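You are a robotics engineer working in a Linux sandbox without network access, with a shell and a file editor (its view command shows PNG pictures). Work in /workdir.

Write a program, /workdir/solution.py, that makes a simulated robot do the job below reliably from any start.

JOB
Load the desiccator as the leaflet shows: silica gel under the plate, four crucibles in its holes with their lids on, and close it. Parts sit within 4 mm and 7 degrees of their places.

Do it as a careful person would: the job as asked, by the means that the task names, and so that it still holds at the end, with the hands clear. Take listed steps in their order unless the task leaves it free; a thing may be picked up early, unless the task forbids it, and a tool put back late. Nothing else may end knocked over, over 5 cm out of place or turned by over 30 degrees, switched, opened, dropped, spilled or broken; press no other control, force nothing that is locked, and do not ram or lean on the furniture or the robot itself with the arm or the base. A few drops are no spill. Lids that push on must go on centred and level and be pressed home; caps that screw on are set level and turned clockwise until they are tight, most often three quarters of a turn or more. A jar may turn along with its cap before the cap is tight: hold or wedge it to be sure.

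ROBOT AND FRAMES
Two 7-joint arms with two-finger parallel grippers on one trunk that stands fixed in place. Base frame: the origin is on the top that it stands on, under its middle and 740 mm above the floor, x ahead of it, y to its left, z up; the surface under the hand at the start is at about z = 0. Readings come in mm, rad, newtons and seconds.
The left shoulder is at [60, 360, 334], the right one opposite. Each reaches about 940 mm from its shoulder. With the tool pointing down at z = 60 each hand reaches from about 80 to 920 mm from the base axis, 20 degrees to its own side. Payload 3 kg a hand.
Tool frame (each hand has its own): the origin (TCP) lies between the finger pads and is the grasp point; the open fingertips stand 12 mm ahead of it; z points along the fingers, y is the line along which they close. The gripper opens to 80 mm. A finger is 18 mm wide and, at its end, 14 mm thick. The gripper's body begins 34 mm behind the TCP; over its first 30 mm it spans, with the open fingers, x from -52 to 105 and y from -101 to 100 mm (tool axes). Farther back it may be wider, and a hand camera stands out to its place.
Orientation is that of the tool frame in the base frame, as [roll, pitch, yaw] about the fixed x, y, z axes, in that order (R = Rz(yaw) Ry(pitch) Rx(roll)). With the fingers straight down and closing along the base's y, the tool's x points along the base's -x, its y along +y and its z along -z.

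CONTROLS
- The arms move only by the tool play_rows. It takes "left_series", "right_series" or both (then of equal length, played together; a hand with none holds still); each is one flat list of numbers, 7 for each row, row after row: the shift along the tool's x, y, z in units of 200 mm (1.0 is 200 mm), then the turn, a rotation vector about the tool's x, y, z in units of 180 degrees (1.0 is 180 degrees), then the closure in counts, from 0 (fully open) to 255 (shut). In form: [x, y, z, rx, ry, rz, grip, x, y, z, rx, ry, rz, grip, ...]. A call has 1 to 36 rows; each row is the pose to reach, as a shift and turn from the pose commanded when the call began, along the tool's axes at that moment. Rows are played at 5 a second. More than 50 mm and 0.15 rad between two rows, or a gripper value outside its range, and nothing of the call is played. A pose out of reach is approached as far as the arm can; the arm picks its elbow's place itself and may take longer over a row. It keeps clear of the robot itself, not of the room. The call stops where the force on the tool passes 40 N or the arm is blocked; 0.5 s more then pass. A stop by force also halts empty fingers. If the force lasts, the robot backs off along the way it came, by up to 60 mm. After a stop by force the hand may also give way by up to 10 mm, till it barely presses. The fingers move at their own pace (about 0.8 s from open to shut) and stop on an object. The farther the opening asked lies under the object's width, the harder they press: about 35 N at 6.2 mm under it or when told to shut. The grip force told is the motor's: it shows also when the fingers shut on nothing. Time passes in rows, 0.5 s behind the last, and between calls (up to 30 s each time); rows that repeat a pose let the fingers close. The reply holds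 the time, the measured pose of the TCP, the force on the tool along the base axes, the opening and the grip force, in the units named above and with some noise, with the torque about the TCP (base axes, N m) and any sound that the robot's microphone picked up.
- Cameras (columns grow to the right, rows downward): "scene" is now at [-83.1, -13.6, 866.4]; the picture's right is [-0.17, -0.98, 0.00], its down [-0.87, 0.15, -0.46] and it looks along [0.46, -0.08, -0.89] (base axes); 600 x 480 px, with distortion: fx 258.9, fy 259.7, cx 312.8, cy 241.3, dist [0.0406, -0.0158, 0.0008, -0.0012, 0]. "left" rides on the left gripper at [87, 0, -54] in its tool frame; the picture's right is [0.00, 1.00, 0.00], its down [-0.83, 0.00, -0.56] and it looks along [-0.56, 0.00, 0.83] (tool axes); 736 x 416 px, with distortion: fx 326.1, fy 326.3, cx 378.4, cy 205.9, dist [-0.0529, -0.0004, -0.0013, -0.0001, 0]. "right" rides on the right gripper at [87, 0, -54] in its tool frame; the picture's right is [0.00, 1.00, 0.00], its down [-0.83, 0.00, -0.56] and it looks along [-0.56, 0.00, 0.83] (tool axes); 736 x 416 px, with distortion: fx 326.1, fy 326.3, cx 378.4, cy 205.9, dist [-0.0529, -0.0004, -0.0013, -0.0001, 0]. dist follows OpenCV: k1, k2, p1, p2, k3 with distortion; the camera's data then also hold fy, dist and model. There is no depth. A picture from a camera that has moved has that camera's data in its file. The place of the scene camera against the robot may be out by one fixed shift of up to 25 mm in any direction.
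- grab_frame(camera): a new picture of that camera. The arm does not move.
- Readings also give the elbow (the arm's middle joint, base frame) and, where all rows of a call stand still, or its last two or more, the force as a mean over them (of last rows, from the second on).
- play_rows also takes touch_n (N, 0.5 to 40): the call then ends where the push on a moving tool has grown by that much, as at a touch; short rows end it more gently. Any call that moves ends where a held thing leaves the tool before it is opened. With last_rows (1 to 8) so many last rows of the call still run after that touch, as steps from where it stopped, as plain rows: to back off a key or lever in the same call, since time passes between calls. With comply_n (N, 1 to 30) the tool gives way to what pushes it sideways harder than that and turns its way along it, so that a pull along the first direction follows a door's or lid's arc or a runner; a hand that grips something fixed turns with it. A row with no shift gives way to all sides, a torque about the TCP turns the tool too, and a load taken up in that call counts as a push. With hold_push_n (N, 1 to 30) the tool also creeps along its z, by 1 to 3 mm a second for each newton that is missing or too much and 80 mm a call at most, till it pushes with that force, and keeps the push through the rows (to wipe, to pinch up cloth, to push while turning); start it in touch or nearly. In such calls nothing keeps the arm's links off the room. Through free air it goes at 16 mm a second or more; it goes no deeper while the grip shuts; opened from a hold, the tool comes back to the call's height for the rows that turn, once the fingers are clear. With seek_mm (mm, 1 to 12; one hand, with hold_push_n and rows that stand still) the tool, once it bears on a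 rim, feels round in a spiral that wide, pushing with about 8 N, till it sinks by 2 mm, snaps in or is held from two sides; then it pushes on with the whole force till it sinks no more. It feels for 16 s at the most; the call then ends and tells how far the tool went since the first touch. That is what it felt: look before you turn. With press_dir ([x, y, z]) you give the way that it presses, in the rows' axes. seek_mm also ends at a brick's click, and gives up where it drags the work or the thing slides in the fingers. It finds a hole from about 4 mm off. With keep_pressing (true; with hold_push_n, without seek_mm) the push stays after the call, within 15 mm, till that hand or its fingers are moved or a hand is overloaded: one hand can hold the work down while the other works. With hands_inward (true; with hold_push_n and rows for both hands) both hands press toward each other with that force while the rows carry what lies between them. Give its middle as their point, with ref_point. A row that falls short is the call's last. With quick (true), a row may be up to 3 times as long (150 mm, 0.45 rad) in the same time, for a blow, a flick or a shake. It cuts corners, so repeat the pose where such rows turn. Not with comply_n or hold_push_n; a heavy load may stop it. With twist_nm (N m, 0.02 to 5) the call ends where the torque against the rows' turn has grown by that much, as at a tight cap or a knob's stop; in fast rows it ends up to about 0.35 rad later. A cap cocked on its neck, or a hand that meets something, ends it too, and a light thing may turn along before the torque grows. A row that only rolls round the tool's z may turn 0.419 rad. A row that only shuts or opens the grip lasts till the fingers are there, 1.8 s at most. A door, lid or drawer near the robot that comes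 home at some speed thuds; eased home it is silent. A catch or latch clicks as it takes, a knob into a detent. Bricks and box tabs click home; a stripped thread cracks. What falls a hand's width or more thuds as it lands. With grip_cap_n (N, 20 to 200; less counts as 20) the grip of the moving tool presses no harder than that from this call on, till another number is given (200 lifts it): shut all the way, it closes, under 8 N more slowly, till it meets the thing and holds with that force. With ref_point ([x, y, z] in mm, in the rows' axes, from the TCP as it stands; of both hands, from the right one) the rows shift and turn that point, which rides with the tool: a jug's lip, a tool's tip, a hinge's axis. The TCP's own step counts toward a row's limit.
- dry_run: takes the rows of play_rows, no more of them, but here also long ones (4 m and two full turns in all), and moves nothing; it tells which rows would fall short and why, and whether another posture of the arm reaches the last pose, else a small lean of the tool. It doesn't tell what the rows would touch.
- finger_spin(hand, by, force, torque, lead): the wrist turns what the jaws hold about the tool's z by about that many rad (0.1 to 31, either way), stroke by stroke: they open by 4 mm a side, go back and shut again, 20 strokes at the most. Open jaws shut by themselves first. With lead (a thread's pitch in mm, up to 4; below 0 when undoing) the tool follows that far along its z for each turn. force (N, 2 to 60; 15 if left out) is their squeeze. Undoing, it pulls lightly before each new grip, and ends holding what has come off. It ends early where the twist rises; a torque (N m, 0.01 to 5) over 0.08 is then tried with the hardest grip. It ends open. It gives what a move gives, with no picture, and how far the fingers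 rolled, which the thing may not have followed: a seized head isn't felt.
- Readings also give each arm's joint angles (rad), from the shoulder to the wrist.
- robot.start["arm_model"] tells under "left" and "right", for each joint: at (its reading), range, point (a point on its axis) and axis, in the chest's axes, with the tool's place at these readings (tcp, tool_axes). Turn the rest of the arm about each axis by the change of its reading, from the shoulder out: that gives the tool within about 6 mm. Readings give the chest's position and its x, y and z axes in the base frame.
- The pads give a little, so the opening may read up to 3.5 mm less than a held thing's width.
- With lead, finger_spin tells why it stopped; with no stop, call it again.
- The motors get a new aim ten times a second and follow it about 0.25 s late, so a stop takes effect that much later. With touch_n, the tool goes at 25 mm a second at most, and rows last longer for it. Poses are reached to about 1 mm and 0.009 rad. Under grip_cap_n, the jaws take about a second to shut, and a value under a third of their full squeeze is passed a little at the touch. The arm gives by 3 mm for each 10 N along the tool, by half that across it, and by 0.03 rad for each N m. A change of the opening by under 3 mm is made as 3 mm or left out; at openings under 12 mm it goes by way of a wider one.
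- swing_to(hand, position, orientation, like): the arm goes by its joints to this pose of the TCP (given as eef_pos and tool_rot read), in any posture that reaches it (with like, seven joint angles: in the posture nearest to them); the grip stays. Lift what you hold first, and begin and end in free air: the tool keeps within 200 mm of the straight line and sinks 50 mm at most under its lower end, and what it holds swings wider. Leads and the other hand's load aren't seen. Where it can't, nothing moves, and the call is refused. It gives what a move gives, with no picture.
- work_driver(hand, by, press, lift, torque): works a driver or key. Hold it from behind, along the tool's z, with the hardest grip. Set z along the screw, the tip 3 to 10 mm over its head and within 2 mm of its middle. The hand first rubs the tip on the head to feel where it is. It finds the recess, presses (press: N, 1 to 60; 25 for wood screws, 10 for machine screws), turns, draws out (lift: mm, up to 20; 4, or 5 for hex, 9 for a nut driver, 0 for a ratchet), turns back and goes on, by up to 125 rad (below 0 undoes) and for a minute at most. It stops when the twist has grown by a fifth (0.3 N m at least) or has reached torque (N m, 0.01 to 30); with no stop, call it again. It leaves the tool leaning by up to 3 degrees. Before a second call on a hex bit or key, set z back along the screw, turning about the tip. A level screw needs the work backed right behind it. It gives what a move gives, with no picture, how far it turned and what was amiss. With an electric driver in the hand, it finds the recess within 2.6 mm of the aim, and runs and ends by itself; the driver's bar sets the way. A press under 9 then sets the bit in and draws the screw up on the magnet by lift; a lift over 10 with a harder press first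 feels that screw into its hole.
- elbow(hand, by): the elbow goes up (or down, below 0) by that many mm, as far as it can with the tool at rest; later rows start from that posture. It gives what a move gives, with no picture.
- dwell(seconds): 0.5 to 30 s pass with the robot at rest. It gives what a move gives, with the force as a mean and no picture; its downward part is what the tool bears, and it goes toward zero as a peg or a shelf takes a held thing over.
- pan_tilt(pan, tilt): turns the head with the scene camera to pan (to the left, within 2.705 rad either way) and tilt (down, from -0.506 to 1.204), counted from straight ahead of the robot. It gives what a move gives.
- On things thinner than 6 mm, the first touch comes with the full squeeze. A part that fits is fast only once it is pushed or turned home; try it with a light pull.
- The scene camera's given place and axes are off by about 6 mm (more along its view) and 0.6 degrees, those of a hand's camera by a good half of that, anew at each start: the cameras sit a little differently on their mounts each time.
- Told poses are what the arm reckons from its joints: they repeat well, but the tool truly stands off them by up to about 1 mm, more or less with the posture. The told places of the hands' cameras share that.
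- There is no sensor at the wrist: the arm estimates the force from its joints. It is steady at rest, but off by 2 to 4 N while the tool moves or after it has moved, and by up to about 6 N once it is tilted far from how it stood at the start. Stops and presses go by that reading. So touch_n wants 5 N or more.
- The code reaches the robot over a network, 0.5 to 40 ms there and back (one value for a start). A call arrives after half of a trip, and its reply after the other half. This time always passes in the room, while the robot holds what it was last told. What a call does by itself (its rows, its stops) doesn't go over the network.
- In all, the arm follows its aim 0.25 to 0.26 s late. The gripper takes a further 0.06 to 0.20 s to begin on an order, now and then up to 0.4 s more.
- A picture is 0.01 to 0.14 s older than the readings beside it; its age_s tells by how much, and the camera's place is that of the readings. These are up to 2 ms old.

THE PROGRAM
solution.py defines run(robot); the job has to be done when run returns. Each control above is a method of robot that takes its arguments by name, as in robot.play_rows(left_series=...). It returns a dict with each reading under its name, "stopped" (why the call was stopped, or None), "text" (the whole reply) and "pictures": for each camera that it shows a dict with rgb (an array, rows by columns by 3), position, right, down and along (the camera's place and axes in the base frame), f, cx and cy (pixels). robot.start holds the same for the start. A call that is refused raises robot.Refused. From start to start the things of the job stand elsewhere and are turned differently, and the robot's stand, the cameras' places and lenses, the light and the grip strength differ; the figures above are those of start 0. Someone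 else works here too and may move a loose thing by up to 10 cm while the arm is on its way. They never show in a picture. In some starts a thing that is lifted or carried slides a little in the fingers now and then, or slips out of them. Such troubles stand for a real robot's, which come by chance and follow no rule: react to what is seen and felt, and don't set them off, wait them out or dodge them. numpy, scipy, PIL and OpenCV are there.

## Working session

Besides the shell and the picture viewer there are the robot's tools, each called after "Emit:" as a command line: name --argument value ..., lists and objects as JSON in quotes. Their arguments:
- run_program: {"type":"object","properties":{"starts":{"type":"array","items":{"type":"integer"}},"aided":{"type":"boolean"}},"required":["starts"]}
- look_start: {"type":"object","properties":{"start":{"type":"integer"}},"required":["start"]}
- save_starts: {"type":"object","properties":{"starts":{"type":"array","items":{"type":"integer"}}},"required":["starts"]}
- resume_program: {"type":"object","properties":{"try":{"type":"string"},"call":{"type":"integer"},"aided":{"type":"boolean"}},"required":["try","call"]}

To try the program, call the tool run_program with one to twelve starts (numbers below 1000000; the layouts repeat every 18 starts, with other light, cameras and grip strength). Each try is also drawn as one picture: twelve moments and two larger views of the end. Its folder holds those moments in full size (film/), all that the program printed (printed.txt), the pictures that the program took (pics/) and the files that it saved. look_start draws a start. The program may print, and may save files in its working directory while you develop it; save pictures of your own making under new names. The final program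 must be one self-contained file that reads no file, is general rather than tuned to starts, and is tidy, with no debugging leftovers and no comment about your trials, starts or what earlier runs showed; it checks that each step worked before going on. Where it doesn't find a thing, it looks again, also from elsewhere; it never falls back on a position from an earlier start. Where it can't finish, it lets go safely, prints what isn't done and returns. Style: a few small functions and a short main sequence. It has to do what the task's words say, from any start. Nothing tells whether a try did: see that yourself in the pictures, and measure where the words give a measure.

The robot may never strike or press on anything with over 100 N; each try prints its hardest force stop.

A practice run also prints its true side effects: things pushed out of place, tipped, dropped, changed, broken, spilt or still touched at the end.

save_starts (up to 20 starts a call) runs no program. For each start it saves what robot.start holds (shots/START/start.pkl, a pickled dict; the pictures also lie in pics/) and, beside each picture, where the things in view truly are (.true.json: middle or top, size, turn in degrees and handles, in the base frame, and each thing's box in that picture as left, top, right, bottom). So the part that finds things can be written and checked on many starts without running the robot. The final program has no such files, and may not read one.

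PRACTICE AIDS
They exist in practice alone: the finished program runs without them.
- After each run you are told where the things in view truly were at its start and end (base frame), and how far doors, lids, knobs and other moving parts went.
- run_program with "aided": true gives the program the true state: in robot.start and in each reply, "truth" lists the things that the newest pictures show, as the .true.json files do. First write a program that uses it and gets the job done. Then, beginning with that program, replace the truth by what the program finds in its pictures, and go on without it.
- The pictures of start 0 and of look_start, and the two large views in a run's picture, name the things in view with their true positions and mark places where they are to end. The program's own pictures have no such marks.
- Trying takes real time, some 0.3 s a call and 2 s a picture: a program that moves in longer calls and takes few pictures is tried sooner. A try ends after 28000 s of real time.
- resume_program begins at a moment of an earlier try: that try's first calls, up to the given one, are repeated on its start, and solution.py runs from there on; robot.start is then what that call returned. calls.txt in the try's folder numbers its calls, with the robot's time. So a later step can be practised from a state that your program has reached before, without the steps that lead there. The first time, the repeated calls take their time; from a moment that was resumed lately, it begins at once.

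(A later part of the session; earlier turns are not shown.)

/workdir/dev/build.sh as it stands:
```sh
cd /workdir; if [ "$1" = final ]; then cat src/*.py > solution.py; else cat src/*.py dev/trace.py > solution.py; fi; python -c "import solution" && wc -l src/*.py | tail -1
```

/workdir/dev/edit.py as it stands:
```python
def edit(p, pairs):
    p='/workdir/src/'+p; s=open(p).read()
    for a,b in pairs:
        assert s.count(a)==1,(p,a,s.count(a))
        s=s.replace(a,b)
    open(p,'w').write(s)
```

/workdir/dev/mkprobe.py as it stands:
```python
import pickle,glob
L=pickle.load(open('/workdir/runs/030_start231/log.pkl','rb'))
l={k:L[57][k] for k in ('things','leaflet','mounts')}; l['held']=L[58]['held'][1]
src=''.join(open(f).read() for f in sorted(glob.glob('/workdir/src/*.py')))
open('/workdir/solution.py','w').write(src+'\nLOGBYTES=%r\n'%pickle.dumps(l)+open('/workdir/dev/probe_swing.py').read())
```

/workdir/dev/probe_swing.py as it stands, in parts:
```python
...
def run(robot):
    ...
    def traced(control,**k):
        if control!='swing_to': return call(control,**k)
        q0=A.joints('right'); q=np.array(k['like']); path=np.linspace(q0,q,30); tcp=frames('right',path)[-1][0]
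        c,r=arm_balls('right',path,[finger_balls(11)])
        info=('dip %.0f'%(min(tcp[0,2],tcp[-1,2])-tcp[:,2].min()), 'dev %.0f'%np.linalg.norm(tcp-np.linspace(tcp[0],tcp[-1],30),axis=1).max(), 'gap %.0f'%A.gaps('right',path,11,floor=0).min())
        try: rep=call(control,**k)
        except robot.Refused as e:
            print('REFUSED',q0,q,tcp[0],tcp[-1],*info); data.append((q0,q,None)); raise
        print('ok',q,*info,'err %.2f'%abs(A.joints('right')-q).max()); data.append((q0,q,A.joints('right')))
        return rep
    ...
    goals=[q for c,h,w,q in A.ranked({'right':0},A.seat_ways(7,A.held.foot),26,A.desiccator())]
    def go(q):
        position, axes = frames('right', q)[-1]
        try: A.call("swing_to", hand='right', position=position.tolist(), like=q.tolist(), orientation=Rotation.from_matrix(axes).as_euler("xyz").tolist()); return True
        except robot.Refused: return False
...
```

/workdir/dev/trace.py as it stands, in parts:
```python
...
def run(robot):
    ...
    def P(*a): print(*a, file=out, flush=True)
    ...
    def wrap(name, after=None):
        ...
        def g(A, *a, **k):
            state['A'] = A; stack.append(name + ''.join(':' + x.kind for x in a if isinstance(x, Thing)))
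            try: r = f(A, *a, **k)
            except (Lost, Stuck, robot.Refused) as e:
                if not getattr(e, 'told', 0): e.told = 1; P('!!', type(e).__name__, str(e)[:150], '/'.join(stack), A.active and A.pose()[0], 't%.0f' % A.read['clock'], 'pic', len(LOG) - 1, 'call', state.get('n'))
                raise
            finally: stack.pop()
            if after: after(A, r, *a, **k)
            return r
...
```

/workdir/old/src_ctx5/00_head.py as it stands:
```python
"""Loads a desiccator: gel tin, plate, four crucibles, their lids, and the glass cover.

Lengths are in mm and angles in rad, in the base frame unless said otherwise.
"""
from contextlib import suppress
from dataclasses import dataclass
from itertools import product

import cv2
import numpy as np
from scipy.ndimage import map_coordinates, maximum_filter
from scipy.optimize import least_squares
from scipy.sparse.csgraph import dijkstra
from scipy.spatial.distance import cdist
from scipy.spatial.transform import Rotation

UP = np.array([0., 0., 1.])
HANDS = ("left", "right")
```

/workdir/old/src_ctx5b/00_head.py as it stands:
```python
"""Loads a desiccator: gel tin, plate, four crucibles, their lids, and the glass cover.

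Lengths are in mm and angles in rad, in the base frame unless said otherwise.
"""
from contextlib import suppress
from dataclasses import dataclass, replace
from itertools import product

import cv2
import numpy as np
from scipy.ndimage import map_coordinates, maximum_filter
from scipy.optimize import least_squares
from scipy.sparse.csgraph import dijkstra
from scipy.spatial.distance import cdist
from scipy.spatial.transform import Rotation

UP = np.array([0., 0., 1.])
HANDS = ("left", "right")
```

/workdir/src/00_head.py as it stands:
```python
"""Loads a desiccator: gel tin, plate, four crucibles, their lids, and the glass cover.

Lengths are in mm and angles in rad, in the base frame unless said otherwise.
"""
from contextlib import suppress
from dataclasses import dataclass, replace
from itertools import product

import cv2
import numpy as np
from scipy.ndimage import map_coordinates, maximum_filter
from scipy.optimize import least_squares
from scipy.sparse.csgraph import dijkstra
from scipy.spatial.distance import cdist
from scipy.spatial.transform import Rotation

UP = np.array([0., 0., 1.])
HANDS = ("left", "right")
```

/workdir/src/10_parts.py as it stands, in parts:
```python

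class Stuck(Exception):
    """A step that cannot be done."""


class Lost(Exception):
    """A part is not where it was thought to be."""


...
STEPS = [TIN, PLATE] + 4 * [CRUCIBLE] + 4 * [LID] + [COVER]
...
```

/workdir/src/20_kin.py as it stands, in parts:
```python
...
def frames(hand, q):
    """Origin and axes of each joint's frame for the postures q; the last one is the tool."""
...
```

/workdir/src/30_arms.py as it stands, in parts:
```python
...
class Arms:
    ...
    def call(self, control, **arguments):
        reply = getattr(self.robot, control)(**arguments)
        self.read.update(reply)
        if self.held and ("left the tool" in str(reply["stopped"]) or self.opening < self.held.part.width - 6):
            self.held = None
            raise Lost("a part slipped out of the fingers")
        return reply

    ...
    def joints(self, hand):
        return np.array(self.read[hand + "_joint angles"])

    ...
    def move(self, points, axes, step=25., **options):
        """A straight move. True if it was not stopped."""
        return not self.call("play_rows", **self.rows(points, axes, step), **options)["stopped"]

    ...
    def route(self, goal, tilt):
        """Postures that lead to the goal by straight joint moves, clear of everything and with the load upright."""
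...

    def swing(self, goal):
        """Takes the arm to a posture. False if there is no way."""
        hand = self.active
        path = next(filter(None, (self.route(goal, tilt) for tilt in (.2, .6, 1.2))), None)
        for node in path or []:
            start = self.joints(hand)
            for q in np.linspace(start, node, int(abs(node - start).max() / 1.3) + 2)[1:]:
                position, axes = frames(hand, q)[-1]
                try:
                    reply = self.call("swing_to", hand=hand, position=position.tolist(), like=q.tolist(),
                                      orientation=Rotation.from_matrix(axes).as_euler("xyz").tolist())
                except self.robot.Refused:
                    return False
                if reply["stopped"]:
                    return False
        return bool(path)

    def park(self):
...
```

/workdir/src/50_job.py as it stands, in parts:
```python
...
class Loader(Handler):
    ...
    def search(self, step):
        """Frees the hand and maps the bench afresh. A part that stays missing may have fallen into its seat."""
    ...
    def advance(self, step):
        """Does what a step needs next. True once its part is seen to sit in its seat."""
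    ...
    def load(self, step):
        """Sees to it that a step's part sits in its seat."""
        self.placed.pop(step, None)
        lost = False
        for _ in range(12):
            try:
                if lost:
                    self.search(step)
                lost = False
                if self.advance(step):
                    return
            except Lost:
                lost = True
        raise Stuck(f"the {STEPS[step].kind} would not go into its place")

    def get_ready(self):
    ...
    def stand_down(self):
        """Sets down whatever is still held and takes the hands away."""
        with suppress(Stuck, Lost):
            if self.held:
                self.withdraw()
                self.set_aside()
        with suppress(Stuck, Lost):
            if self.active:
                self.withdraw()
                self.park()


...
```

Emit:
resume_program --try "runs/030_start231" --call 304

```text
start 231: the program ran to its end; ended at 454 s after 19 calls; force stops 0; side effects: dry cover1 is still touched; picture: runs/032_start231/film.png
truly, at the start (base frame, mm): glass desiccator middle [285.0, -141.0, 46.0], turned 91.0 degrees; silica gel tin middle [101.0, -50.0, 12.0], turned -52.0 degrees; porcelain plate middle [379.0, 54.0, 24.0], turned 93.0 degrees; crucible middle [251.0, 135.0, 19.0], turned -114.0 degrees; crucible lid middle [125.0, -148.0, 12.0], turned -136.0 degrees; crucible middle [600.0, 167.0, 19.0], turned 48.0 degrees; crucible lid middle [303.0, -547.0, 12.0], turned 118.0 degrees; crucible middle [338.0, 281.0, 19.0], turned -19.0 degrees; crucible lid middle [216.0, -335.0, 12.0], turned 97.0 degrees; crucible middle [132.0, 120.0, 19.0], turned 36.0 degrees; desiccator lid middle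 [391.0, -375.0, 38.0], turned 75.0 degrees; leaflet middle [644.0, -144.0, 133.0], turned -87.0 degrees
truly, at the end (base frame, mm): glass desiccator middle [285.0, -141.0, 46.0], turned 91.0 degrees; porcelain plate middle [286.0, -140.0, 66.0], turned 0.0 degrees; crucible middle [253.0, -106.0, 51.0], turned -146.0 degrees; crucible lid middle [319.0, -173.0, 75.0], turned 31.0 degrees; crucible middle [319.0, -173.0, 51.0], turned -129.0 degrees; crucible lid middle [425.0, -57.0, 206.0], turned -158.0 degrees; crucible middle [320.0, -107.0, 51.0], turned -140.0 degrees; crucible lid middle [216.0, -335.0, 12.0], turned 97.0 degrees; crucible middle [253.0, -173.0, 51.0], turned -102.0 degrees; desiccator lid middle [391.0, -375.0, 38.0], turned 75.0 degrees; leaflet middle [644.0, -144.0, 133.0], turned -87.0 degrees
[ 2.52  0.18 -1.82  2.44  0.25  0.76 -1.48]
ok [ 2.51  0.12 -1.81  2.44  0.18  0.78 -1.52] dip 0 dev 0 gap 103 err 0.06
ok [ 2.5   0.07 -1.8   2.43  0.12  0.8  -1.56] dip 0 dev 0 gap 96 err 0.02
ok [ 2.49  0.02 -1.78  2.42  0.06  0.82 -1.61] dip 0 dev 0 gap 90 err 0.08
ok [ 2.48 -0.03 -1.77  2.42 -0.    0.83 -1.65] dip 0 dev 1 gap 84 err 0.12
ok [ 2.46 -0.08 -1.75  2.42 -0.07  0.85 -1.69] dip 0 dev 0 gap 80 err 0.07
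ok [ 2.45 -0.13 -1.74  2.41 -0.13  0.87 -1.74] dip 0 dev 0 gap 77 err 0.07
ok [ 2.42 -0.24 -1.71  2.4  -0.25  0.9  -1.82] dip 0 dev 0 gap 72 err 0.05
ok [ 2.4  -0.34 -1.68  2.39 -0.38  0.94 -1.91] dip 0 dev 0 gap 71 err 0.02
ok [ 2.52  0.18 -1.82  2.44  0.25  0.76 -1.48] dip 0 dev 12 gap 71 err 0.04
ok [ 2.52 -0.22 -1.82  2.44  0.25  0.76 -1.48] dip 0 dev 2 gap 73 err 0.05
ok [ 2.52  0.18 -1.82  2.44  0.25  0.76 -1.48] dip 0 dev 5 gap 74 err 0.04
ok [ 2.52  0.18 -1.82  2.44 -0.35  0.76 -1.48] dip 0 dev 4 gap 111 err 0.05
ok [ 2.52  0.18 -1.82  2.44  0.25  0.76 -1.48] dip 0 dev 3 gap 111 err 0.01
ok [ 2.02  0.18 -1.82  2.44  0.25  0.76 -1.48] dip 0 dev 15 gap 56 err 0.04
ok [ 2.52  0.18 -1.82  2.44  0.25  0.76 -1.48] dip 0 dev 15 gap 56 err 0.05
ok [ 2.52  0.18 -1.32  2.44  0.25  0.76 -1.48] dip 0 dev 14 gap 95 err 0.09
ok [ 2.52  0.18 -1.82  2.44  0.25  0.76 -1.48] dip 0 dev 14 gap 94 err 0.05
ok [ 2.52  0.18 -1.82  2.44  0.25  0.76 -1.98] dip 0 dev 0 gap 111 err 0.01
ok [ 2.52  0.18 -1.82  2.44  0.25  0.76 -1.48] dip 0 dev 0 gap 111 err 0.05
```

```bash
cd /workdir && python - <<'E'
import sys; sys.path.insert(0,'dev')
from edit import edit
edit('30_arms.py',[('''    def swing(self, goal):
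        """Takes the arm to a posture. False if there is no way."""
        hand = self.active
        path = next(filter(None, (self.route(goal, tilt) for tilt in (.2, .6, 1.2))), None)
        for node in path or []:
            start = self.joints(hand)
            for q in np.linspace(start, node, int(abs(node - start).max() / 1.3) + 2)[1:]:
                position, axes = frames(hand, q)[-1]
                try:
                    reply = self.call("swing_to", hand=hand, position=position.tolist(), like=q.tolist(),
                                      orientation=Rotation.from_matrix(axes).as_euler("xyz").tolist())
                except self.robot.Refused:
                    return False
                if reply["stopped"]:
                    return False
        return bool(path)
''','''    def hop(self, goal):
        """A straight joint move, made in halves where it is long or the robot refuses it. False if it fails."""
        start, (position, axes) = self.joints(self.active), frames(self.active, goal)[-1]
        length = abs(goal - start).max()
        if length < 1.3:
            with suppress(self.robot.Refused):
                return not self.call("swing_to", hand=self.active, position=position.tolist(), like=goal.tolist(),
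                                     orientation=Rotation.from_matrix(axes).as_euler("xyz").tolist())["stopped"]
        return length > .25 and self.hop((start + goal) / 2) and self.hop(goal)

    def swing(self, goal):
        """Takes the arm to a posture. False if there is no way."""
        path = next(filter(None, (self.route(goal, tilt) for tilt in (.2, .6, 1.2))), None)
        return bool(path) and all(map(self.hop, path))
''')])
s=open('/workdir/dev/probe_swing.py').read()
a=s.index("    def go(q)"); b=s.index("    _p.dump")
s=s[:a]+'''    for n in range(6):
        print(n,A.swing(goals[n%2]),A.swing(q0))
'''+s[b:]
s=s.replace("        print('ok',q,*info,'err %.2f'%abs(A.joints('right')-q).max()); data","        print('ok %.2f'%abs(A.joints('right')-q).max(),end=' '); data")
open('/workdir/dev/probe_swing.py','w').write(s)
E
python dev/mkprobe.py
```

```text
(no output)
```

Emit:
resume_program --try "runs/030_start231" --call 304

```text
start 231: the program ran to its end; ended at 493 s after 51 calls; force stops 0; side effects: dry cover1 is still touched; picture: runs/033_start231/film.png
truly, at the start (base frame, mm): glass desiccator middle [285.0, -141.0, 46.0], turned 91.0 degrees; silica gel tin middle [101.0, -50.0, 12.0], turned -52.0 degrees; porcelain plate middle [379.0, 54.0, 24.0], turned 93.0 degrees; crucible middle [251.0, 135.0, 19.0], turned -114.0 degrees; crucible lid middle [125.0, -148.0, 12.0], turned -136.0 degrees; crucible middle [600.0, 167.0, 19.0], turned 48.0 degrees; crucible lid middle [303.0, -547.0, 12.0], turned 118.0 degrees; crucible middle [338.0, 281.0, 19.0], turned -19.0 degrees; crucible lid middle [216.0, -335.0, 12.0], turned 97.0 degrees; crucible middle [132.0, 120.0, 19.0], turned 36.0 degrees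; desiccator lid middle [391.0, -375.0, 38.0], turned 75.0 degrees; leaflet middle [644.0, -144.0, 133.0], turned -87.0 degrees
truly, at the end (base frame, mm): glass desiccator middle [285.0, -141.0, 46.0], turned 91.0 degrees; porcelain plate middle [286.0, -140.0, 66.0], turned 0.0 degrees; crucible middle [253.0, -106.0, 51.0], turned -146.0 degrees; crucible lid middle [319.0, -173.0, 75.0], turned 31.0 degrees; crucible middle [319.0, -173.0, 51.0], turned -129.0 degrees; crucible lid middle [424.0, -56.0, 205.0], turned -158.0 degrees; crucible middle [320.0, -107.0, 51.0], turned -140.0 degrees; crucible lid middle [216.0, -335.0, 12.0], turned 97.0 degrees; crucible middle [253.0, -173.0, 51.0], turned -102.0 degrees; desiccator lid middle [391.0, -375.0, 38.0], turned 75.0 degrees; leaflet middle [644.0, -144.0, 133.0], turned -87.0 degrees
[ 2.52  0.18 -1.82  2.44  0.25  0.76 -1.48]
REFUSED [ 2.52  0.18 -1.82  2.44  0.25  0.76 -1.48] [ 2.18 -0.25 -1.1   2.45 -0.3   0.83 -1.74] [424.91 -54.6  218.9 ] [280.66  50.16 240.94] dip 25 dev 35 gap 82
ok 0.03 ok 0.04 ok 0.07 ok 0.02 REFUSED [ 2.44 -0.56 -1.7   2.38 -0.78  0.85 -2.17] [ 2.52  0.18 -1.82  2.44  0.25  0.76 -1.48] [418.82 -28.87 179.75] [424.91 -54.6  218.9 ] dip 0 dev 15 gap 80
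ok 0.07 ok 0.05 0 True True
ok 0.03 ok 0.06 ok 0.07 ok 0.05 ok 0.03 REFUSED [ 2.25 -0.19 -1.46  2.37 -0.27  0.81 -1.03] [ 2.52  0.18 -1.82  2.44  0.25  0.76 -1.48] [409.64 -12.31 231.45] [424.91 -54.6  218.9 ] dip 10 dev 17 gap 102
ok 0.07 ok 0.04 1 True True
REFUSED [ 2.49  0.21 -1.79  2.44  0.29  0.77 -1.51] [ 2.42 -0.38 -1.43  2.06 -0.42  1.17 -1.89] [424.72 -55.06 218.95] [408.37  50.51 344.26] dip 0 dev 37 gap 111
ok 0.05 ok 0.02 ok 0.07 ok 0.04 REFUSED [ 2.04 -0.54 -1.22  2.45 -0.62  0.99 -2.2 ] [ 2.52  0.18 -1.82  2.44  0.25  0.76 -1.48] [382.84 -42.08 258.47] [424.91 -54.6  218.9 ] dip 29 dev 52 gap 70
ok 0.01 REFUSED [ 2.28 -0.18 -1.52  2.44 -0.18  0.87 -1.85] [ 2.52  0.18 -1.82  2.44  0.25  0.76 -1.48] [378.04 -48.98 193.13] [424.91 -54.6  218.9 ] dip 3 dev 14 gap 70
ok 0.09 ok 0.04 2 True True
REFUSED [ 2.49  0.21 -1.79  2.44  0.29  0.77 -1.51] [ 1.95 -0.78 -1.53  2.34 -0.93  1.08 -0.42] [424.52 -54.54 218.78] [ 515.57 -189.37  215.29] dip 22 dev 36 gap 60
ok 0.01 ok 0.04 ok 0.07 ok 0.05 REFUSED [ 1.78 -0.44 -1.29  2.32 -0.5   1.02 -0.6 ] [ 2.52  0.18 -1.82  2.44  0.25  0.76 -1.48] [ 500.7  -154.51  280.  ] [424.91 -54.6  218.9 ] dip 13 dev 42 gap 98
ok 0.01 ok 0.04 3 True True
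REFUSED [ 2.49  0.21 -1.78  2.44  0.29  0.77 -1.51] [ 2.25 -0.53 -1.47  2.4  -0.68  0.93 -1.89] [423.94 -54.39 218.74] [407.8  -32.1  225.95] dip 22 dev 32 gap 82
ok 0.03 ok 0.03 ok 0.07 ok 0.04 REFUSED [ 1.99 -0.41 -1.21  2.28 -0.44  1.06 -2.21] [ 2.52  0.18 -1.82  2.44  0.25  0.76 -1.48] [434.97 -41.3  306.98] [424.91 -54.6  218.9 ] dip 9 dev 47 gap 99
ok 0.02 REFUSED [ 2.24 -0.11 -1.5   2.36 -0.09  0.91 -1.85] [ 2.52  0.18 -1.82  2.44  0.25  0.76 -1.48] [407.81 -38.01 222.89] [424.91 -54.6  218.9 ] dip 9 dev 12 gap 99
ok 0.04 ok 0.04 4 True True
REFUSED [ 2.48  0.2  -1.78  2.44  0.29  0.77 -1.51] [ 1.99 -0.37 -1.4   2.52 -0.53  0.77 -0.27] [425.45 -54.34 219.23] [426.71 -97.55 199.55] dip 17 dev 29 gap 68
ok 0.02 ok 0.06 ok 0.07 ok 0.01 ok 0.05 ok 0.04 5 True True
```

```bash
cd /workdir && python - <<'E'
import re,glob,numpy as np
for r in ('028','029','030'):
    rows=[]
    for f in sorted(glob.glob(f'runs/{r}_*/out.txt')):
        L=open(f).read().splitlines()
        for i,l in enumerate(L):
            if 'sits' in l and 'crucible' in l and 'lower crucible' in L[i-1]:
                t=l.split('pic')[0].split()[-1]
                if t!='None' and int(t)>=2: print(f[5:17],L[i-1][9:],'|',l[l.index('sits'):])
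E
```

```text
028_start100 crucible dz 0.8 touch held [-1.6  1.8 33.9] [ 3.4 -2.8] (array([-0.7, -0.7,  0.5]), 6) | sits 3 crucible [-1.3  1.6  0. ] tilt 0 true [0.4 0.1] 6 pic 28
028_start103 crucible dz 0.1  held [-0.6 -1.9 35.1] [0.6 3.1] (array([-0.4, -0.1,  0.1]), 4) | sits 4 crucible [1.  0.6 0. ] tilt 0 true [-0.4 -0.6] 4 pic 36
028_start103 crucible dz 0.1  held [-1.2 -2.5 35.2] [1.9 1.3] (array([-1.1, -0.1,  1. ]), 1) | sits 5 crucible [ 0.3 -0.1  0. ] tilt 0 true [0.3 0.1] 2 pic 40
028_start106 crucible dz 0.5 touch held [-1.2 -1.2 34.2] [0.3 0.3] (array([ 1.5,  0.3, -0.3]), 0) | sits 4 crucible [ 0.7 -0.   0. ] tilt 0 true [0.3 0.8] 2 pic 31
028_start107 crucible dz 1.5  held [-0.7 -0.5 32.8] [-0.  -0.9] (array([ 1.7, -0.7, -1.3]), 2) | sits 5 crucible [ 0.3 -0.2  0. ] tilt 0 true [-0.   0.5] 2 pic 35
029_start114 crucible dz 0.6  held [-0.8 -0.4 33.9] [2.  0.8] (array([-1.4,  0.1,  0.1]), 0) | sits 2 crucible [-0.1 -0.2  0. ] tilt 0 true [ 0.4 -0.2] 2 pic 46
029_start116 crucible dz 0.0  held [ 0.   2.4 35.2] [ 0.2 -2.7] (array([-1.5, -0.5,  1. ]), 3) | sits 2 crucible [0.2 0.7 0. ] tilt 0 true [0.6 0.1] 3 pic 31
029_start116 crucible dz 1.5 touch held [-0.1  1.  34.2] [ 0.7 -0.5] (array([ 0.9, -0.2, -1.1]), 0) | sits 5 crucible [-0.6 -0.3  0. ] tilt 0 true [0.2 0.3] 3 pic 49
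029_start218 crucible dz 0.3  held [-1.7  3.5 35. ] [ 1.6 -3.5] (array([-1. , -0.5,  1.3]), 4) | sits 5 crucible [ 1.  -0.2  0. ] tilt 0 true [-0.1 -0.5] 3 pic 35
029_start219 crucible dz 0.5  held [-1.4 -0.4 34.8] [0.8 0.2] (array([-0.3, -0.9,  0.5]), 0) | sits 2 crucible [ 0.  -0.1  0. ] tilt 0 true [-0.1  0.3] 2 pic 30
029_start220 crucible dz 0.5  held [-0.6 -0.7 34.3] [1.6 1.2] (array([ 0.4, -0.5, -0.2]), 2) | sits 4 crucible [0.6 0.4 0. ] tilt 0 true [0.5 0. ] 3 pic 34
029_start222 crucible dz 0.5  held [-0.5  1.  34.9] [ 1.4 -2.1] (array([-0.7, -1.4,  0.8]), 3) | sits 3 crucible [-0.5  0.   0. ] tilt 0 true [ 0.2 -0.6] 3 pic 27
029_start223 crucible dz 0.3  held [-0.9 -0.  35.1] [1.3 0.8] (array([ 1.4, -0.4, -0.1]), 1) | sits 4 crucible [ 0.7 -0.1  0. ] tilt 0 true [ 0.4 -0. ] 2 pic 31
030_start225 crucible dz 1.0  held [-0.9  0.7 34.7] [-0.  -0.3] (array([ 2.1,  0.5, -0.9]), 0) | sits 4 crucible [ 1. -1.  0.] tilt 0 true [-0.5 -0. ] 4 pic 38
030_start227 crucible dz 1.3 touch held [-0.4 -1.  33.6] [0.9 0.8] (array([ 2.6,  1.2, -0.7]), 0) | sits 4 crucible [ 0.9 -0.5  0. ] tilt 0 true [-0.1  0.4] 4 pic 41
030_start231 crucible dz 2.2 touch held [-1.1 -1.4 33.8] [-0.6 -0. ] (array([ 3. , -0.6, -1.5]), 0) | sits 3 crucible [0.4 0.6 0. ] tilt 0 true [-0.2 -0.3] 3 pic 37
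030_start231 crucible dz 0.6  held [-0.6  0.2 34.1] [0.3 0.2] (array([ 0.8,  1. , -0.6]), 0) | sits 5 crucible [0.4 0.4 0. ] tilt 0 true [0.4 0.1] 2 pic 48
030_start232 crucible dz -0.5  held [-0.5 -0.2 35. ] [1.5 0.6] (array([-2.2, -0.7,  1.2]), 0) | sits 2 crucible [ 0.3 -0.   0. ] tilt 0 true [-0.4  0.1] 2 pic 24
030_start232 crucible dz 0.6  held [-0.6  0.6 34.7] [2.  0.5] (array([-1.3, -0.8, -0.1]), 0) | sits 3 crucible [-0.4  0.7  0. ] tilt 0 true [0.3 0.3] 2 pic 28
030_start232 crucible dz 0.9  held [-1.6 -0.8 34.5] [1.4 0.1] (array([ 2.7,  0.3, -0.2]), 1) | sits 4 crucible [1.  0.3 0. ] tilt 0 true [-0.5  0. ] 3 pic 32
030_start233 crucible dz 1.1 touch held [-1.3 -1.3 33.2] [0.9 0.7] (array([ 0.6,  0.1, -0.7]), 0) | sits 5 crucible [0.4 0.3 0. ] tilt 0 true [ 0.7 -0.3] 2 pic 38
030_start235 crucible dz 0.9  held [ 0.  -4.2 33.9] [0.7 6.5] (array([ 0.6, -0.2,  0.1]), 7) | sits 4 crucible [1.2 0.7 0. ] tilt 0 true [ 0.6 -0.8] 4 pic 32
```

```bash
cd /workdir && cp -r src old/src_ctx6a && python - <<'E'
import sys; sys.path.insert(0,'dev')
from edit import edit
edit('00_head.py',[('''class Stuck(Exception):
    """A step that cannot be done."""


class Lost(Exception):
    """A part is not where it was thought to be."""
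''','''class Setback(Exception):
    """A part is not where it was thought to be, or no arm can make a move."""
''')]) if 'class Stuck' in open('src/00_head.py').read() else None
E
grep -n "class Stuck" src/*.py; head -30 src/10_parts.py
```

```text
src/10_parts.py:2:class Stuck(Exception):

class Stuck(Exception):
    """A step that cannot be done."""


class Lost(Exception):
    """A part is not where it was thought to be."""


def turn(axis, angle):
    """Rotation matrices about a base axis ("y" or "z") for any array of angles."""
    c, s, o = np.cos(angle), np.sin(angle), np.zeros_like(angle)
    rows = [c, -s, o, s, c, o, o, o, o + 1] if axis == "z" else [c, o, s, o, o + 1, o, -s, o, c]
    return np.stack(rows, -1).reshape(np.shape(angle) + (3, 3))


def apart(a, b):
    """The level distance between two points."""
    return np.hypot(a[0] - b[0], a[1] - b[1])


# ---------------------------------------------------------------- the parts

def ring(radius, z, side=1, centre=(0, 0), count=48):
    """Points and directions along a circular edge that is brighter inside (side 1) or outside (side -1)."""
    angle = np.linspace(0, 2 * np.pi, count, endpoint=False)
    out = np.c_[np.cos(angle), np.sin(angle), 0 * angle]
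    return np.c_[radius * out + [*centre, z], side * np.cross(UP, out)]
```

```bash
cd /workdir && python - <<'E'
import sys,re,glob; sys.path.insert(0,'dev')
from edit import edit
edit('10_parts.py',[('''class Stuck(Exception):
    """A step that cannot be done."""


class Lost(Exception):
    """A part is not where it was thought to be."""
''','''class Setback(Exception):
    """A part is not where it was thought to be, or no arm can make a move."""
''')])
edit('50_job.py',[('''        lost = False
        for _ in range(12):
            try:
                if lost:
                    self.search(step)
                lost = False
                if self.advance(step):
                    return
            except Lost:
                lost = True
        raise Stuck(f"the {STEPS[step].kind} would not go into its place")
''','''        trouble = None
        for _ in range(12):
            try:
                if trouble:
                    self.search(step)
                trouble = None
                if self.advance(step):
                    return
            except Setback as why:
                trouble = why
        raise Setback(trouble or f"the {STEPS[step].kind} would not go into its place")
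''')])
for f in glob.glob('src/*.py'):
    s=open(f).read(); s=s.replace('Stuck, Lost','Setback'); s=re.sub(r'\b(Stuck|Lost)\b','Setback',s); open(f,'w').write(s)
s=open('dev/trace.py').read().replace('(Lost, Stuck, robot.Refused)','(Setback, robot.Refused)')
s=s.replace("if not getattr(e, 'told', 0): e.told = 1; P(","if not getattr(e, 'told', 0): e.told = 1; P(")
open('dev/trace.py','w').write(s)
E
grep -n Setback src/*.py; bash dev/build.sh
```

```text
src/10_parts.py:2:class Setback(Exception):
src/30_arms.py:33:            raise Setback("a part slipped out of the fingers")
src/30_arms.py:189:            raise Setback(f"the {self.active} arm finds no way to its rest")
src/30_arms.py:200:        raise Setback("no arm gets there")
src/40_bench.py:48:                with suppress(Setback):
src/40_bench.py:91:            raise Setback("the desiccator or its leaflet is nowhere to be seen")
src/50_job.py:77:        raise Setback(f"the {thing.kind} could not be grasped")
src/50_job.py:135:            raise Setback("the desiccator is gone")
src/50_job.py:156:            raise Setback(f"no arm gets at the {thing.kind}")
src/50_job.py:196:                raise Setback(f"no {part.kind} is to be seen")
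src/50_job.py:205:        raise Setback(f"no hand can take a {part.kind} to its place")
src/50_job.py:217:            raise Setback("the desiccator is gone")
src/50_job.py:264:            raise Setback(f"the {thing.kind} does not show in the desiccator")
src/50_job.py:323:            except Setback as why:
src/50_job.py:325:        raise Setback(trouble or f"the {STEPS[step].kind} would not go into its place")
src/50_job.py:339:        with suppress(Setback):
src/50_job.py:343:        with suppress(Setback):
src/50_job.py:361:    except (Setback, robot.Refused) as why:
 1158 total
```

Emit:
run_program --starts '[236,237,238,239,240,241,242,243,244,245,246,249]' --aided true

```text
start 236: the program ran to its end; ended at 427 s after 332 calls; force stops 0; side effects: none; picture: runs/034_start236/film.png
truly, at the start (base frame, mm): glass desiccator middle [496.0, -159.0, 46.0], turned -68.0 degrees; silica gel tin middle [484.0, 73.0, 12.0], turned -78.0 degrees; porcelain plate middle [258.0, 101.0, 24.0], turned -169.0 degrees; crucible middle [213.0, -77.0, 19.0], turned 138.0 degrees; crucible lid middle [674.0, -96.0, 12.0], turned 159.0 degrees; crucible middle [123.0, 130.0, 19.0], turned 94.0 degrees; crucible lid middle [803.0, 171.0, 12.0], turned -53.0 degrees; crucible middle [126.0, -206.0, 19.0], turned 123.0 degrees; crucible lid middle [777.0, -197.0, 12.0], turned -26.0 degrees; crucible middle [96.0, -107.0, 19.0], turned -120.0 degrees; crucible lid middle [811.0, -44.0, 12.0], turned 173.0 degrees; desiccator lid middle [653.0, 81.0, 38.0], turned 180.0 degrees; leaflet middle [412.0, 353.0, 133.0], turned -3.0 degrees
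truly, at the end (base frame, mm): glass desiccator middle [496.0, -160.0, 46.0], turned -68.0 degrees; porcelain plate middle [498.0, -160.0, 66.0], turned 90.0 degrees; crucible middle [465.0, -127.0, 51.0], turned -74.0 degrees; crucible lid middle [465.0, -129.0, 75.0], turned 54.0 degrees; crucible lid middle [531.0, -193.0, 75.0], turned -157.0 degrees; crucible middle [531.0, -127.0, 51.0], turned 77.0 degrees; crucible lid middle [531.0, -127.0, 75.0], turned 95.0 degrees; crucible middle [465.0, -193.0, 51.0], turned 137.0 degrees; crucible lid middle [467.0, -193.0, 75.0], turned 48.0 degrees; desiccator lid middle [497.0, -160.0, 130.0], turned 179.0 degrees
The desiccator is loaded and closed.

start 237: the program ran to its end; ended at 515 s after 369 calls; force stops 0; side effects: none; picture: runs/034_start237/film.png
truly, at the start (base frame, mm): glass desiccator middle [309.0, -156.0, 46.0], turned 91.0 degrees; silica gel tin middle [219.0, 127.0, 12.0], turned -174.0 degrees; porcelain plate middle [355.0, 56.0, 24.0], turned -167.0 degrees; crucible middle [296.0, 198.0, 19.0], turned -84.0 degrees; crucible lid middle [340.0, -557.0, 12.0], turned 119.0 degrees; crucible middle [465.0, 272.0, 19.0], turned -160.0 degrees; crucible lid middle [216.0, -335.0, 12.0], turned 54.0 degrees; crucible middle [336.0, 281.0, 19.0], turned -144.0 degrees; crucible lid middle [88.0, -196.0, 12.0], turned -59.0 degrees; crucible middle [78.0, 60.0, 19.0], turned 132.0 degrees; desiccator lid middle [405.0, -365.0, 38.0], turned 90.0 degrees; leaflet middle [628.0, -182.0, 133.0], turned -93.0 degrees
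truly, at the end (base frame, mm): glass desiccator middle [308.0, -156.0, 46.0], turned 90.0 degrees; porcelain plate middle [307.0, -157.0, 66.0], turned 90.0 degrees; crucible lid middle [339.0, -126.0, 75.0], turned -136.0 degrees; crucible lid middle [274.0, -125.0, 75.0], turned 160.0 degrees; crucible lid middle [340.0, -190.0, 75.0], turned 148.0 degrees; crucible lid middle [273.0, -190.0, 75.0], turned 16.0 degrees; desiccator lid middle [309.0, -157.0, 130.0], turned 105.0 degrees
The desiccator is loaded and closed.

start 238: the program ran to its end; ended at 465 s after 338 calls; force stops 0; side effects: none; picture: runs/034_start238/film.png
truly, at the start (base frame, mm): glass desiccator middle [350.0, -130.0, 46.0], turned 90.0 degrees; silica gel tin middle [510.0, -137.0, 12.0], turned -31.0 degrees; porcelain plate middle [460.0, 85.0, 24.0], turned 110.0 degrees; crucible middle [361.0, 233.0, 19.0], turned -39.0 degrees; crucible lid middle [173.0, -216.0, 12.0], turned -91.0 degrees; crucible middle [185.0, 29.0, 19.0], turned 40.0 degrees; crucible lid middle [232.0, -337.0, 12.0], turned -156.0 degrees; crucible middle [194.0, -81.0, 19.0], turned 78.0 degrees; crucible middle [636.0, 210.0, 19.0], turned -154.0 degrees; crucible lid middle [389.0, -551.0, 12.0], turned 137.0 degrees; desiccator lid middle [421.0, -378.0, 38.0], turned 100.0 degrees; leaflet middle [692.0, -165.0, 133.0], turned -83.0 degrees
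truly, at the end (base frame, mm): glass desiccator middle [350.0, -130.0, 46.0], turned 90.0 degrees; porcelain plate middle [352.0, -131.0, 66.0], turned 1.0 degrees; crucible lid middle [384.0, -165.0, 75.0], turned 150.0 degrees; crucible middle [384.0, -97.0, 51.0], turned 104.0 degrees; crucible lid middle [385.0, -97.0, 75.0], turned -142.0 degrees; crucible lid middle [320.0, -164.0, 75.0], turned 83.0 degrees; crucible lid middle [319.0, -99.0, 75.0], turned 47.0 degrees; desiccator lid middle [351.0, -129.0, 130.0], turned -140.0 degrees
The desiccator is loaded and closed.

start 239: the program ran to its end; ended at 592 s after 425 calls; force stops 0; side effects: none; picture: runs/034_start239/film.png
truly, at the start (base frame, mm): glass desiccator middle [349.0, -54.0, 46.0], turned 83.0 degrees; silica gel tin middle [177.0, 140.0, 12.0], turned 71.0 degrees; porcelain plate middle [407.0, 196.0, 24.0], turned 85.0 degrees; crucible middle [206.0, 232.0, 19.0], turned -29.0 degrees; crucible lid middle [521.0, 47.0, 12.0], turned -5.0 degrees; crucible middle [283.0, 132.0, 19.0], turned -6.0 degrees; crucible lid middle [136.0, 6.0, 12.0], turned -77.0 degrees; crucible middle [627.0, 264.0, 19.0], turned 28.0 degrees; crucible lid middle [419.0, -397.0, 12.0], turned -174.0 degrees; crucible middle [219.0, 306.0, 19.0], turned -19.0 degrees; crucible lid middle [126.0, -190.0, 12.0], turned -108.0 degrees; desiccator lid middle [455.0, -265.0, 38.0], turned 90.0 degrees; leaflet middle [690.0, -95.0, 133.0], turned -91.0 degrees
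truly, at the end (base frame, mm): glass desiccator middle [348.0, -55.0, 46.0], turned 84.0 degrees; porcelain plate middle [347.0, -57.0, 66.0], turned 0.0 degrees; crucible middle [314.0, -24.0, 51.0], turned 154.0 degrees; crucible lid middle [380.0, -90.0, 75.0], turned 143.0 degrees; crucible lid middle [314.0, -25.0, 75.0], turned -164.0 degrees; crucible middle [314.0, -90.0, 50.0], turned -97.0 degrees; crucible lid middle [314.0, -91.0, 75.0], turned -83.0 degrees; crucible lid middle [379.0, -24.0, 75.0], turned -168.0 degrees; desiccator lid middle [349.0, -56.0, 130.0], turned 90.0 degrees
The desiccator is loaded and closed.

start 240: the program ran to its end; ended at 590 s after 442 calls; force stops 0; side effects: none; picture: runs/034_start240/film.png
truly, at the start (base frame, mm): glass desiccator middle [350.0, -130.0, 46.0], turned 90.0 degrees; silica gel tin middle [514.0, -108.0, 12.0], turned -30.0 degrees; porcelain plate middle [432.0, 133.0, 24.0], turned 81.0 degrees; crucible middle [215.0, -81.0, 19.0], turned 39.0 degrees; crucible middle [649.0, 167.0, 19.0], turned -171.0 degrees; crucible middle [377.0, 327.0, 19.0], turned 155.0 degrees; crucible lid middle [293.0, -290.0, 12.0], turned 158.0 degrees; crucible middle [209.0, 157.0, 19.0], turned -88.0 degrees; crucible lid middle [217.0, -275.0, 12.0], turned -142.0 degrees; desiccator lid middle [436.0, -451.0, 38.0], turned -178.0 degrees; leaflet middle [683.0, -142.0, 133.0], turned -91.0 degrees
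truly, at the end (base frame, mm): glass desiccator middle [350.0, -130.0, 46.0], turned 90.0 degrees; porcelain plate middle [351.0, -132.0, 66.0], turned -1.0 degrees; crucible lid middle [317.0, -165.0, 75.0], turned -53.0 degrees; crucible lid middle [317.0, -99.0, 75.0], turned -152.0 degrees; crucible middle [384.0, -99.0, 50.0], turned -158.0 degrees; crucible lid middle [384.0, -99.0, 75.0], turned -71.0 degrees; crucible lid middle [383.0, -165.0, 75.0], turned 171.0 degrees; desiccator lid middle [350.0, -130.0, 130.0], turned -162.0 degrees
The desiccator is loaded and closed.

start 241: the program ran to its end; ended at 413 s after 301 calls; force stops 0; side effects: none; picture: runs/034_start241/film.png
truly, at the start (base frame, mm): glass desiccator middle [414.0, -58.0, 46.0], turned 178.0 degrees; silica gel tin middle [525.0, 215.0, 12.0], turned 62.0 degrees; porcelain plate middle [327.0, 187.0, 24.0], turned 89.0 degrees; crucible middle [166.0, 167.0, 19.0], turned 84.0 degrees; crucible lid middle [205.0, 5.0, 12.0], turned -134.0 degrees; crucible middle [331.0, 441.0, 19.0], turned -135.0 degrees; crucible lid middle [488.0, -424.0, 12.0], turned -83.0 degrees; crucible middle [186.0, 234.0, 19.0], turned -136.0 degrees; crucible lid middle [211.0, -213.0, 12.0], turned -157.0 degrees; crucible middle [435.0, 384.0, 19.0], turned -79.0 degrees; crucible lid middle [276.0, -331.0, 12.0], turned -149.0 degrees; desiccator lid middle [426.0, -263.0, 38.0], turned 90.0 degrees; leaflet middle [704.0, -33.0, 133.0], turned -96.0 degrees
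truly, at the end (base frame, mm): glass desiccator middle [414.0, -58.0, 46.0], turned 178.0 degrees; porcelain plate middle [415.0, -57.0, 66.0], turned 3.0 degrees; crucible lid middle [446.0, -22.0, 75.0], turned -35.0 degrees; crucible lid middle [380.0, -25.0, 75.0], turned 157.0 degrees; crucible lid middle [450.0, -88.0, 75.0], turned -139.0 degrees; crucible middle [380.0, -26.0, 50.0], turned -94.0 degrees; crucible lid middle [384.0, -93.0, 75.0], turned -101.0 degrees; desiccator lid middle [415.0, -58.0, 130.0], turned 90.0 degrees
The desiccator is loaded and closed.

start 242: the program ran to its end; ended at 523 s after 370 calls; force stops 0; side effects: none; picture: runs/034_start242/film.png
truly, at the start (base frame, mm): glass desiccator middle [251.0, -141.0, 46.0], turned -88.0 degrees; silica gel tin middle [182.0, 46.0, 12.0], turned -49.0 degrees; porcelain plate middle [449.0, 113.0, 24.0], turned 178.0 degrees; crucible middle [398.0, -16.0, 19.0], turned 137.0 degrees; crucible lid middle [521.0, -129.0, 12.0], turned -2.0 degrees; crucible middle [611.0, 198.0, 19.0], turned -92.0 degrees; crucible lid middle [423.0, -145.0, 12.0], turned 131.0 degrees; crucible middle [223.0, 174.0, 19.0], turned 64.0 degrees; crucible lid middle [269.0, -374.0, 12.0], turned -91.0 degrees; crucible middle [313.0, 256.0, 19.0], turned 126.0 degrees; crucible lid middle [175.0, -294.0, 12.0], turned 39.0 degrees; desiccator lid middle [441.0, -363.0, 38.0], turned 93.0 degrees; leaflet middle [684.0, -88.0, 133.0], turned -93.0 degrees
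truly, at the end (base frame, mm): glass desiccator middle [272.0, -104.0, 46.0], turned -77.0 degrees; porcelain plate middle [273.0, -103.0, 66.0], turned 100.0 degrees; crucible lid middle [312.0, -129.0, 75.0], turned 115.0 degrees; crucible middle [299.0, -64.0, 51.0], turned 174.0 degrees; crucible lid middle [298.0, -65.0, 75.0], turned 160.0 degrees; crucible lid middle [234.0, -78.0, 75.0], turned -94.0 degrees; crucible lid middle [247.0, -141.0, 75.0], turned -131.0 degrees; desiccator lid middle [263.0, -101.0, 130.0], turned 97.0 degrees
The desiccator is loaded and closed.

start 243: the program ran to its end; ended at 496 s after 362 calls; force stops 0; side effects: none; picture: runs/034_start243/film.png
truly, at the start (base frame, mm): glass desiccator middle [410.0, -65.0, 46.0], turned -178.0 degrees; silica gel tin middle [92.0, -98.0, 12.0], turned -2.0 degrees; porcelain plate middle [435.0, 136.0, 24.0], turned 85.0 degrees; crucible middle [115.0, 27.0, 19.0], turned -165.0 degrees; crucible lid middle [206.0, -116.0, 12.0], turned -39.0 degrees; crucible middle [448.0, 280.0, 19.0], turned 83.0 degrees; crucible lid middle [258.0, -416.0, 12.0], turned -120.0 degrees; crucible middle [330.0, 289.0, 19.0], turned -154.0 degrees; crucible lid middle [393.0, -505.0, 12.0], turned 92.0 degrees; crucible middle [119.0, 118.0, 19.0], turned -112.0 degrees; crucible lid middle [82.0, -182.0, 12.0], turned -170.0 degrees; desiccator lid middle [409.0, -353.0, 38.0], turned 82.0 degrees; leaflet middle [674.0, -26.0, 133.0], turned -89.0 degrees; bottle cap middle [875.0, -542.0, 197.0], turned -102.0 degrees; reagent bottle middle [875.0, -542.0, 139.0], turned -102.0 degrees; bottle cap middle [884.0, -647.0, 227.0], turned -80.0 degrees
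truly, at the end (base frame, mm): glass desiccator middle [410.0, -65.0, 46.0], turned -178.0 degrees; porcelain plate middle [409.0, -66.0, 66.0], turned 0.0 degrees; crucible lid middle [442.0, -99.0, 75.0], turned -57.0 degrees; crucible lid middle [376.0, -98.0, 75.0], turned -120.0 degrees; crucible middle [442.0, -33.0, 51.0], turned -97.0 degrees; crucible lid middle [376.0, -34.0, 75.0], turned -40.0 degrees; crucible lid middle [441.0, -33.0, 75.0], turned 115.0 degrees; desiccator lid middle [411.0, -64.0, 130.0], turned -173.0 degrees
The desiccator is loaded and closed.

start 244: the program ran to its end; ended at 610 s after 445 calls; force stops 0; side effects: none; picture: runs/034_start244/film.png
truly, at the start (base frame, mm): glass desiccator middle [341.0, -103.0, 46.0], turned 96.0 degrees; silica gel tin middle [197.0, 65.0, 12.0], turned -82.0 degrees; porcelain plate middle [396.0, 129.0, 24.0], turned -1.0 degrees; crucible middle [522.0, 141.0, 19.0], turned -49.0 degrees; crucible lid middle [128.0, -173.0, 12.0], turned 152.0 degrees; crucible middle [140.0, 184.0, 19.0], turned -60.0 degrees; crucible lid middle [205.0, -301.0, 12.0], turned -83.0 degrees; crucible middle [257.0, 322.0, 19.0], turned -24.0 degrees; crucible lid middle [324.0, -561.0, 12.0], turned 25.0 degrees; crucible middle [369.0, 301.0, 19.0], turned 91.0 degrees; desiccator lid middle [383.0, -362.0, 38.0], turned 111.0 degrees; leaflet middle [633.0, -199.0, 133.0], turned -84.0 degrees
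truly, at the end (base frame, mm): glass desiccator middle [341.0, -103.0, 46.0], turned 96.0 degrees; porcelain plate middle [340.0, -105.0, 66.0], turned -90.0 degrees; crucible lid middle [373.0, -137.0, 75.0], turned 165.0 degrees; crucible lid middle [307.0, -138.0, 75.0], turned 26.0 degrees; crucible lid middle [372.0, -73.0, 75.0], turned -148.0 degrees; crucible middle [373.0, -71.0, 51.0], turned 150.0 degrees; crucible lid middle [306.0, -72.0, 75.0], turned -82.0 degrees; desiccator lid middle [340.0, -103.0, 130.0], turned -99.0 degrees
The desiccator is loaded and closed.

start 245: the program ran to its end; ended at 469 s after 343 calls; force stops 0; side effects: none; picture: runs/034_start245/film.png
truly, at the start (base frame, mm): glass desiccator middle [345.0, -96.0, 46.0], turned 83.0 degrees; silica gel tin middle [100.0, 142.0, 12.0], turned 41.0 degrees; porcelain plate middle [429.0, 123.0, 24.0], turned 95.0 degrees; crucible middle [543.0, -52.0, 19.0], turned -83.0 degrees; crucible lid middle [168.0, -150.0, 12.0], turned 164.0 degrees; crucible middle [361.0, 258.0, 19.0], turned -60.0 degrees; crucible lid middle [283.0, -314.0, 12.0], turned 126.0 degrees; crucible middle [524.0, 310.0, 19.0], turned -97.0 degrees; crucible middle [264.0, 74.0, 19.0], turned 102.0 degrees; crucible lid middle [208.0, -356.0, 12.0], turned 104.0 degrees; desiccator lid middle [455.0, -322.0, 38.0], turned 90.0 degrees; leaflet middle [702.0, -81.0, 133.0], turned -91.0 degrees
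truly, at the end (base frame, mm): glass desiccator middle [345.0, -96.0, 46.0], turned 83.0 degrees; porcelain plate middle [345.0, -96.0, 66.0], turned -1.0 degrees; crucible lid middle [378.0, -130.0, 75.0], turned -92.0 degrees; crucible lid middle [378.0, -64.0, 75.0], turned -40.0 degrees; crucible lid middle [312.0, -130.0, 75.0], turned -76.0 degrees; crucible middle [312.0, -63.0, 51.0], turned 87.0 degrees; crucible lid middle [313.0, -63.0, 75.0], turned 119.0 degrees; desiccator lid middle [345.0, -95.0, 130.0], turned 90.0 degrees
The desiccator is loaded and closed.

start 246: the program ran to its end; ended at 476 s after 350 calls; force stops 0; side effects: none; picture: runs/034_start246/film.png
truly, at the start (base frame, mm): glass desiccator middle [346.0, -177.0, 46.0], turned 89.0 degrees; silica gel tin middle [162.0, -122.0, 12.0], turned -89.0 degrees; porcelain plate middle [488.0, 23.0, 24.0], turned 90.0 degrees; crucible middle [213.0, 18.0, 19.0], turned 24.0 degrees; crucible middle [337.0, -26.0, 19.0], turned 45.0 degrees; crucible lid middle [471.0, -592.0, 12.0], turned 176.0 degrees; crucible middle [165.0, 214.0, 19.0], turned 67.0 degrees; crucible lid middle [315.0, -482.0, 12.0], turned -119.0 degrees; crucible middle [579.0, 146.0, 19.0], turned 171.0 degrees; crucible lid middle [226.0, -321.0, 12.0], turned 8.0 degrees; desiccator lid middle [457.0, -385.0, 38.0], turned 177.0 degrees; leaflet middle [713.0, -124.0, 133.0], turned -92.0 degrees
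truly, at the end (base frame, mm): glass desiccator middle [346.0, -177.0, 46.0], turned 89.0 degrees; porcelain plate middle [347.0, -177.0, 66.0], turned 0.0 degrees; crucible middle [380.0, -144.0, 50.0], turned 158.0 degrees; crucible lid middle [315.0, -211.0, 75.0], turned -43.0 degrees; crucible lid middle [380.0, -210.0, 75.0], turned 158.0 degrees; crucible lid middle [314.0, -144.0, 75.0], turned -59.0 degrees; crucible lid middle [381.0, -144.0, 75.0], turned 53.0 degrees; desiccator lid middle [347.0, -176.0, 130.0], turned 147.0 degrees
The desiccator is loaded and closed.

start 249: the program ran to its end; ended at 550 s after 396 calls; force stops 0; side effects: none; picture: runs/034_start249/film.png
truly, at the start (base frame, mm): glass desiccator middle [285.0, -141.0, 46.0], turned 91.0 degrees; silica gel tin middle [101.0, -50.0, 12.0], turned -52.0 degrees; porcelain plate middle [379.0, 54.0, 24.0], turned 93.0 degrees; crucible middle [251.0, 135.0, 19.0], turned -114.0 degrees; crucible lid middle [125.0, -148.0, 12.0], turned -136.0 degrees; crucible middle [600.0, 167.0, 19.0], turned 48.0 degrees; crucible lid middle [303.0, -547.0, 12.0], turned 118.0 degrees; crucible middle [338.0, 281.0, 19.0], turned -19.0 degrees; crucible lid middle [216.0, -335.0, 12.0], turned 97.0 degrees; crucible middle [132.0, 120.0, 19.0], turned 36.0 degrees; desiccator lid middle [391.0, -375.0, 38.0], turned 75.0 degrees; leaflet middle [644.0, -144.0, 133.0], turned -87.0 degrees
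truly, at the end (base frame, mm): glass desiccator middle [276.0, -145.0, 46.0], turned 106.0 degrees; porcelain plate middle [277.0, -144.0, 66.0], turned 12.0 degrees; crucible lid middle [316.0, -168.0, 75.0], turned 53.0 degrees; crucible lid middle [303.0, -105.0, 75.0], turned -28.0 degrees; crucible middle [302.0, -104.0, 51.0], turned -130.0 degrees; crucible lid middle [237.0, -120.0, 75.0], turned -145.0 degrees; crucible lid middle [251.0, -184.0, 75.0], turned -150.0 degrees; desiccator lid middle [283.0, -139.0, 130.0], turned -170.0 degrees
The desiccator is loaded and closed.
```

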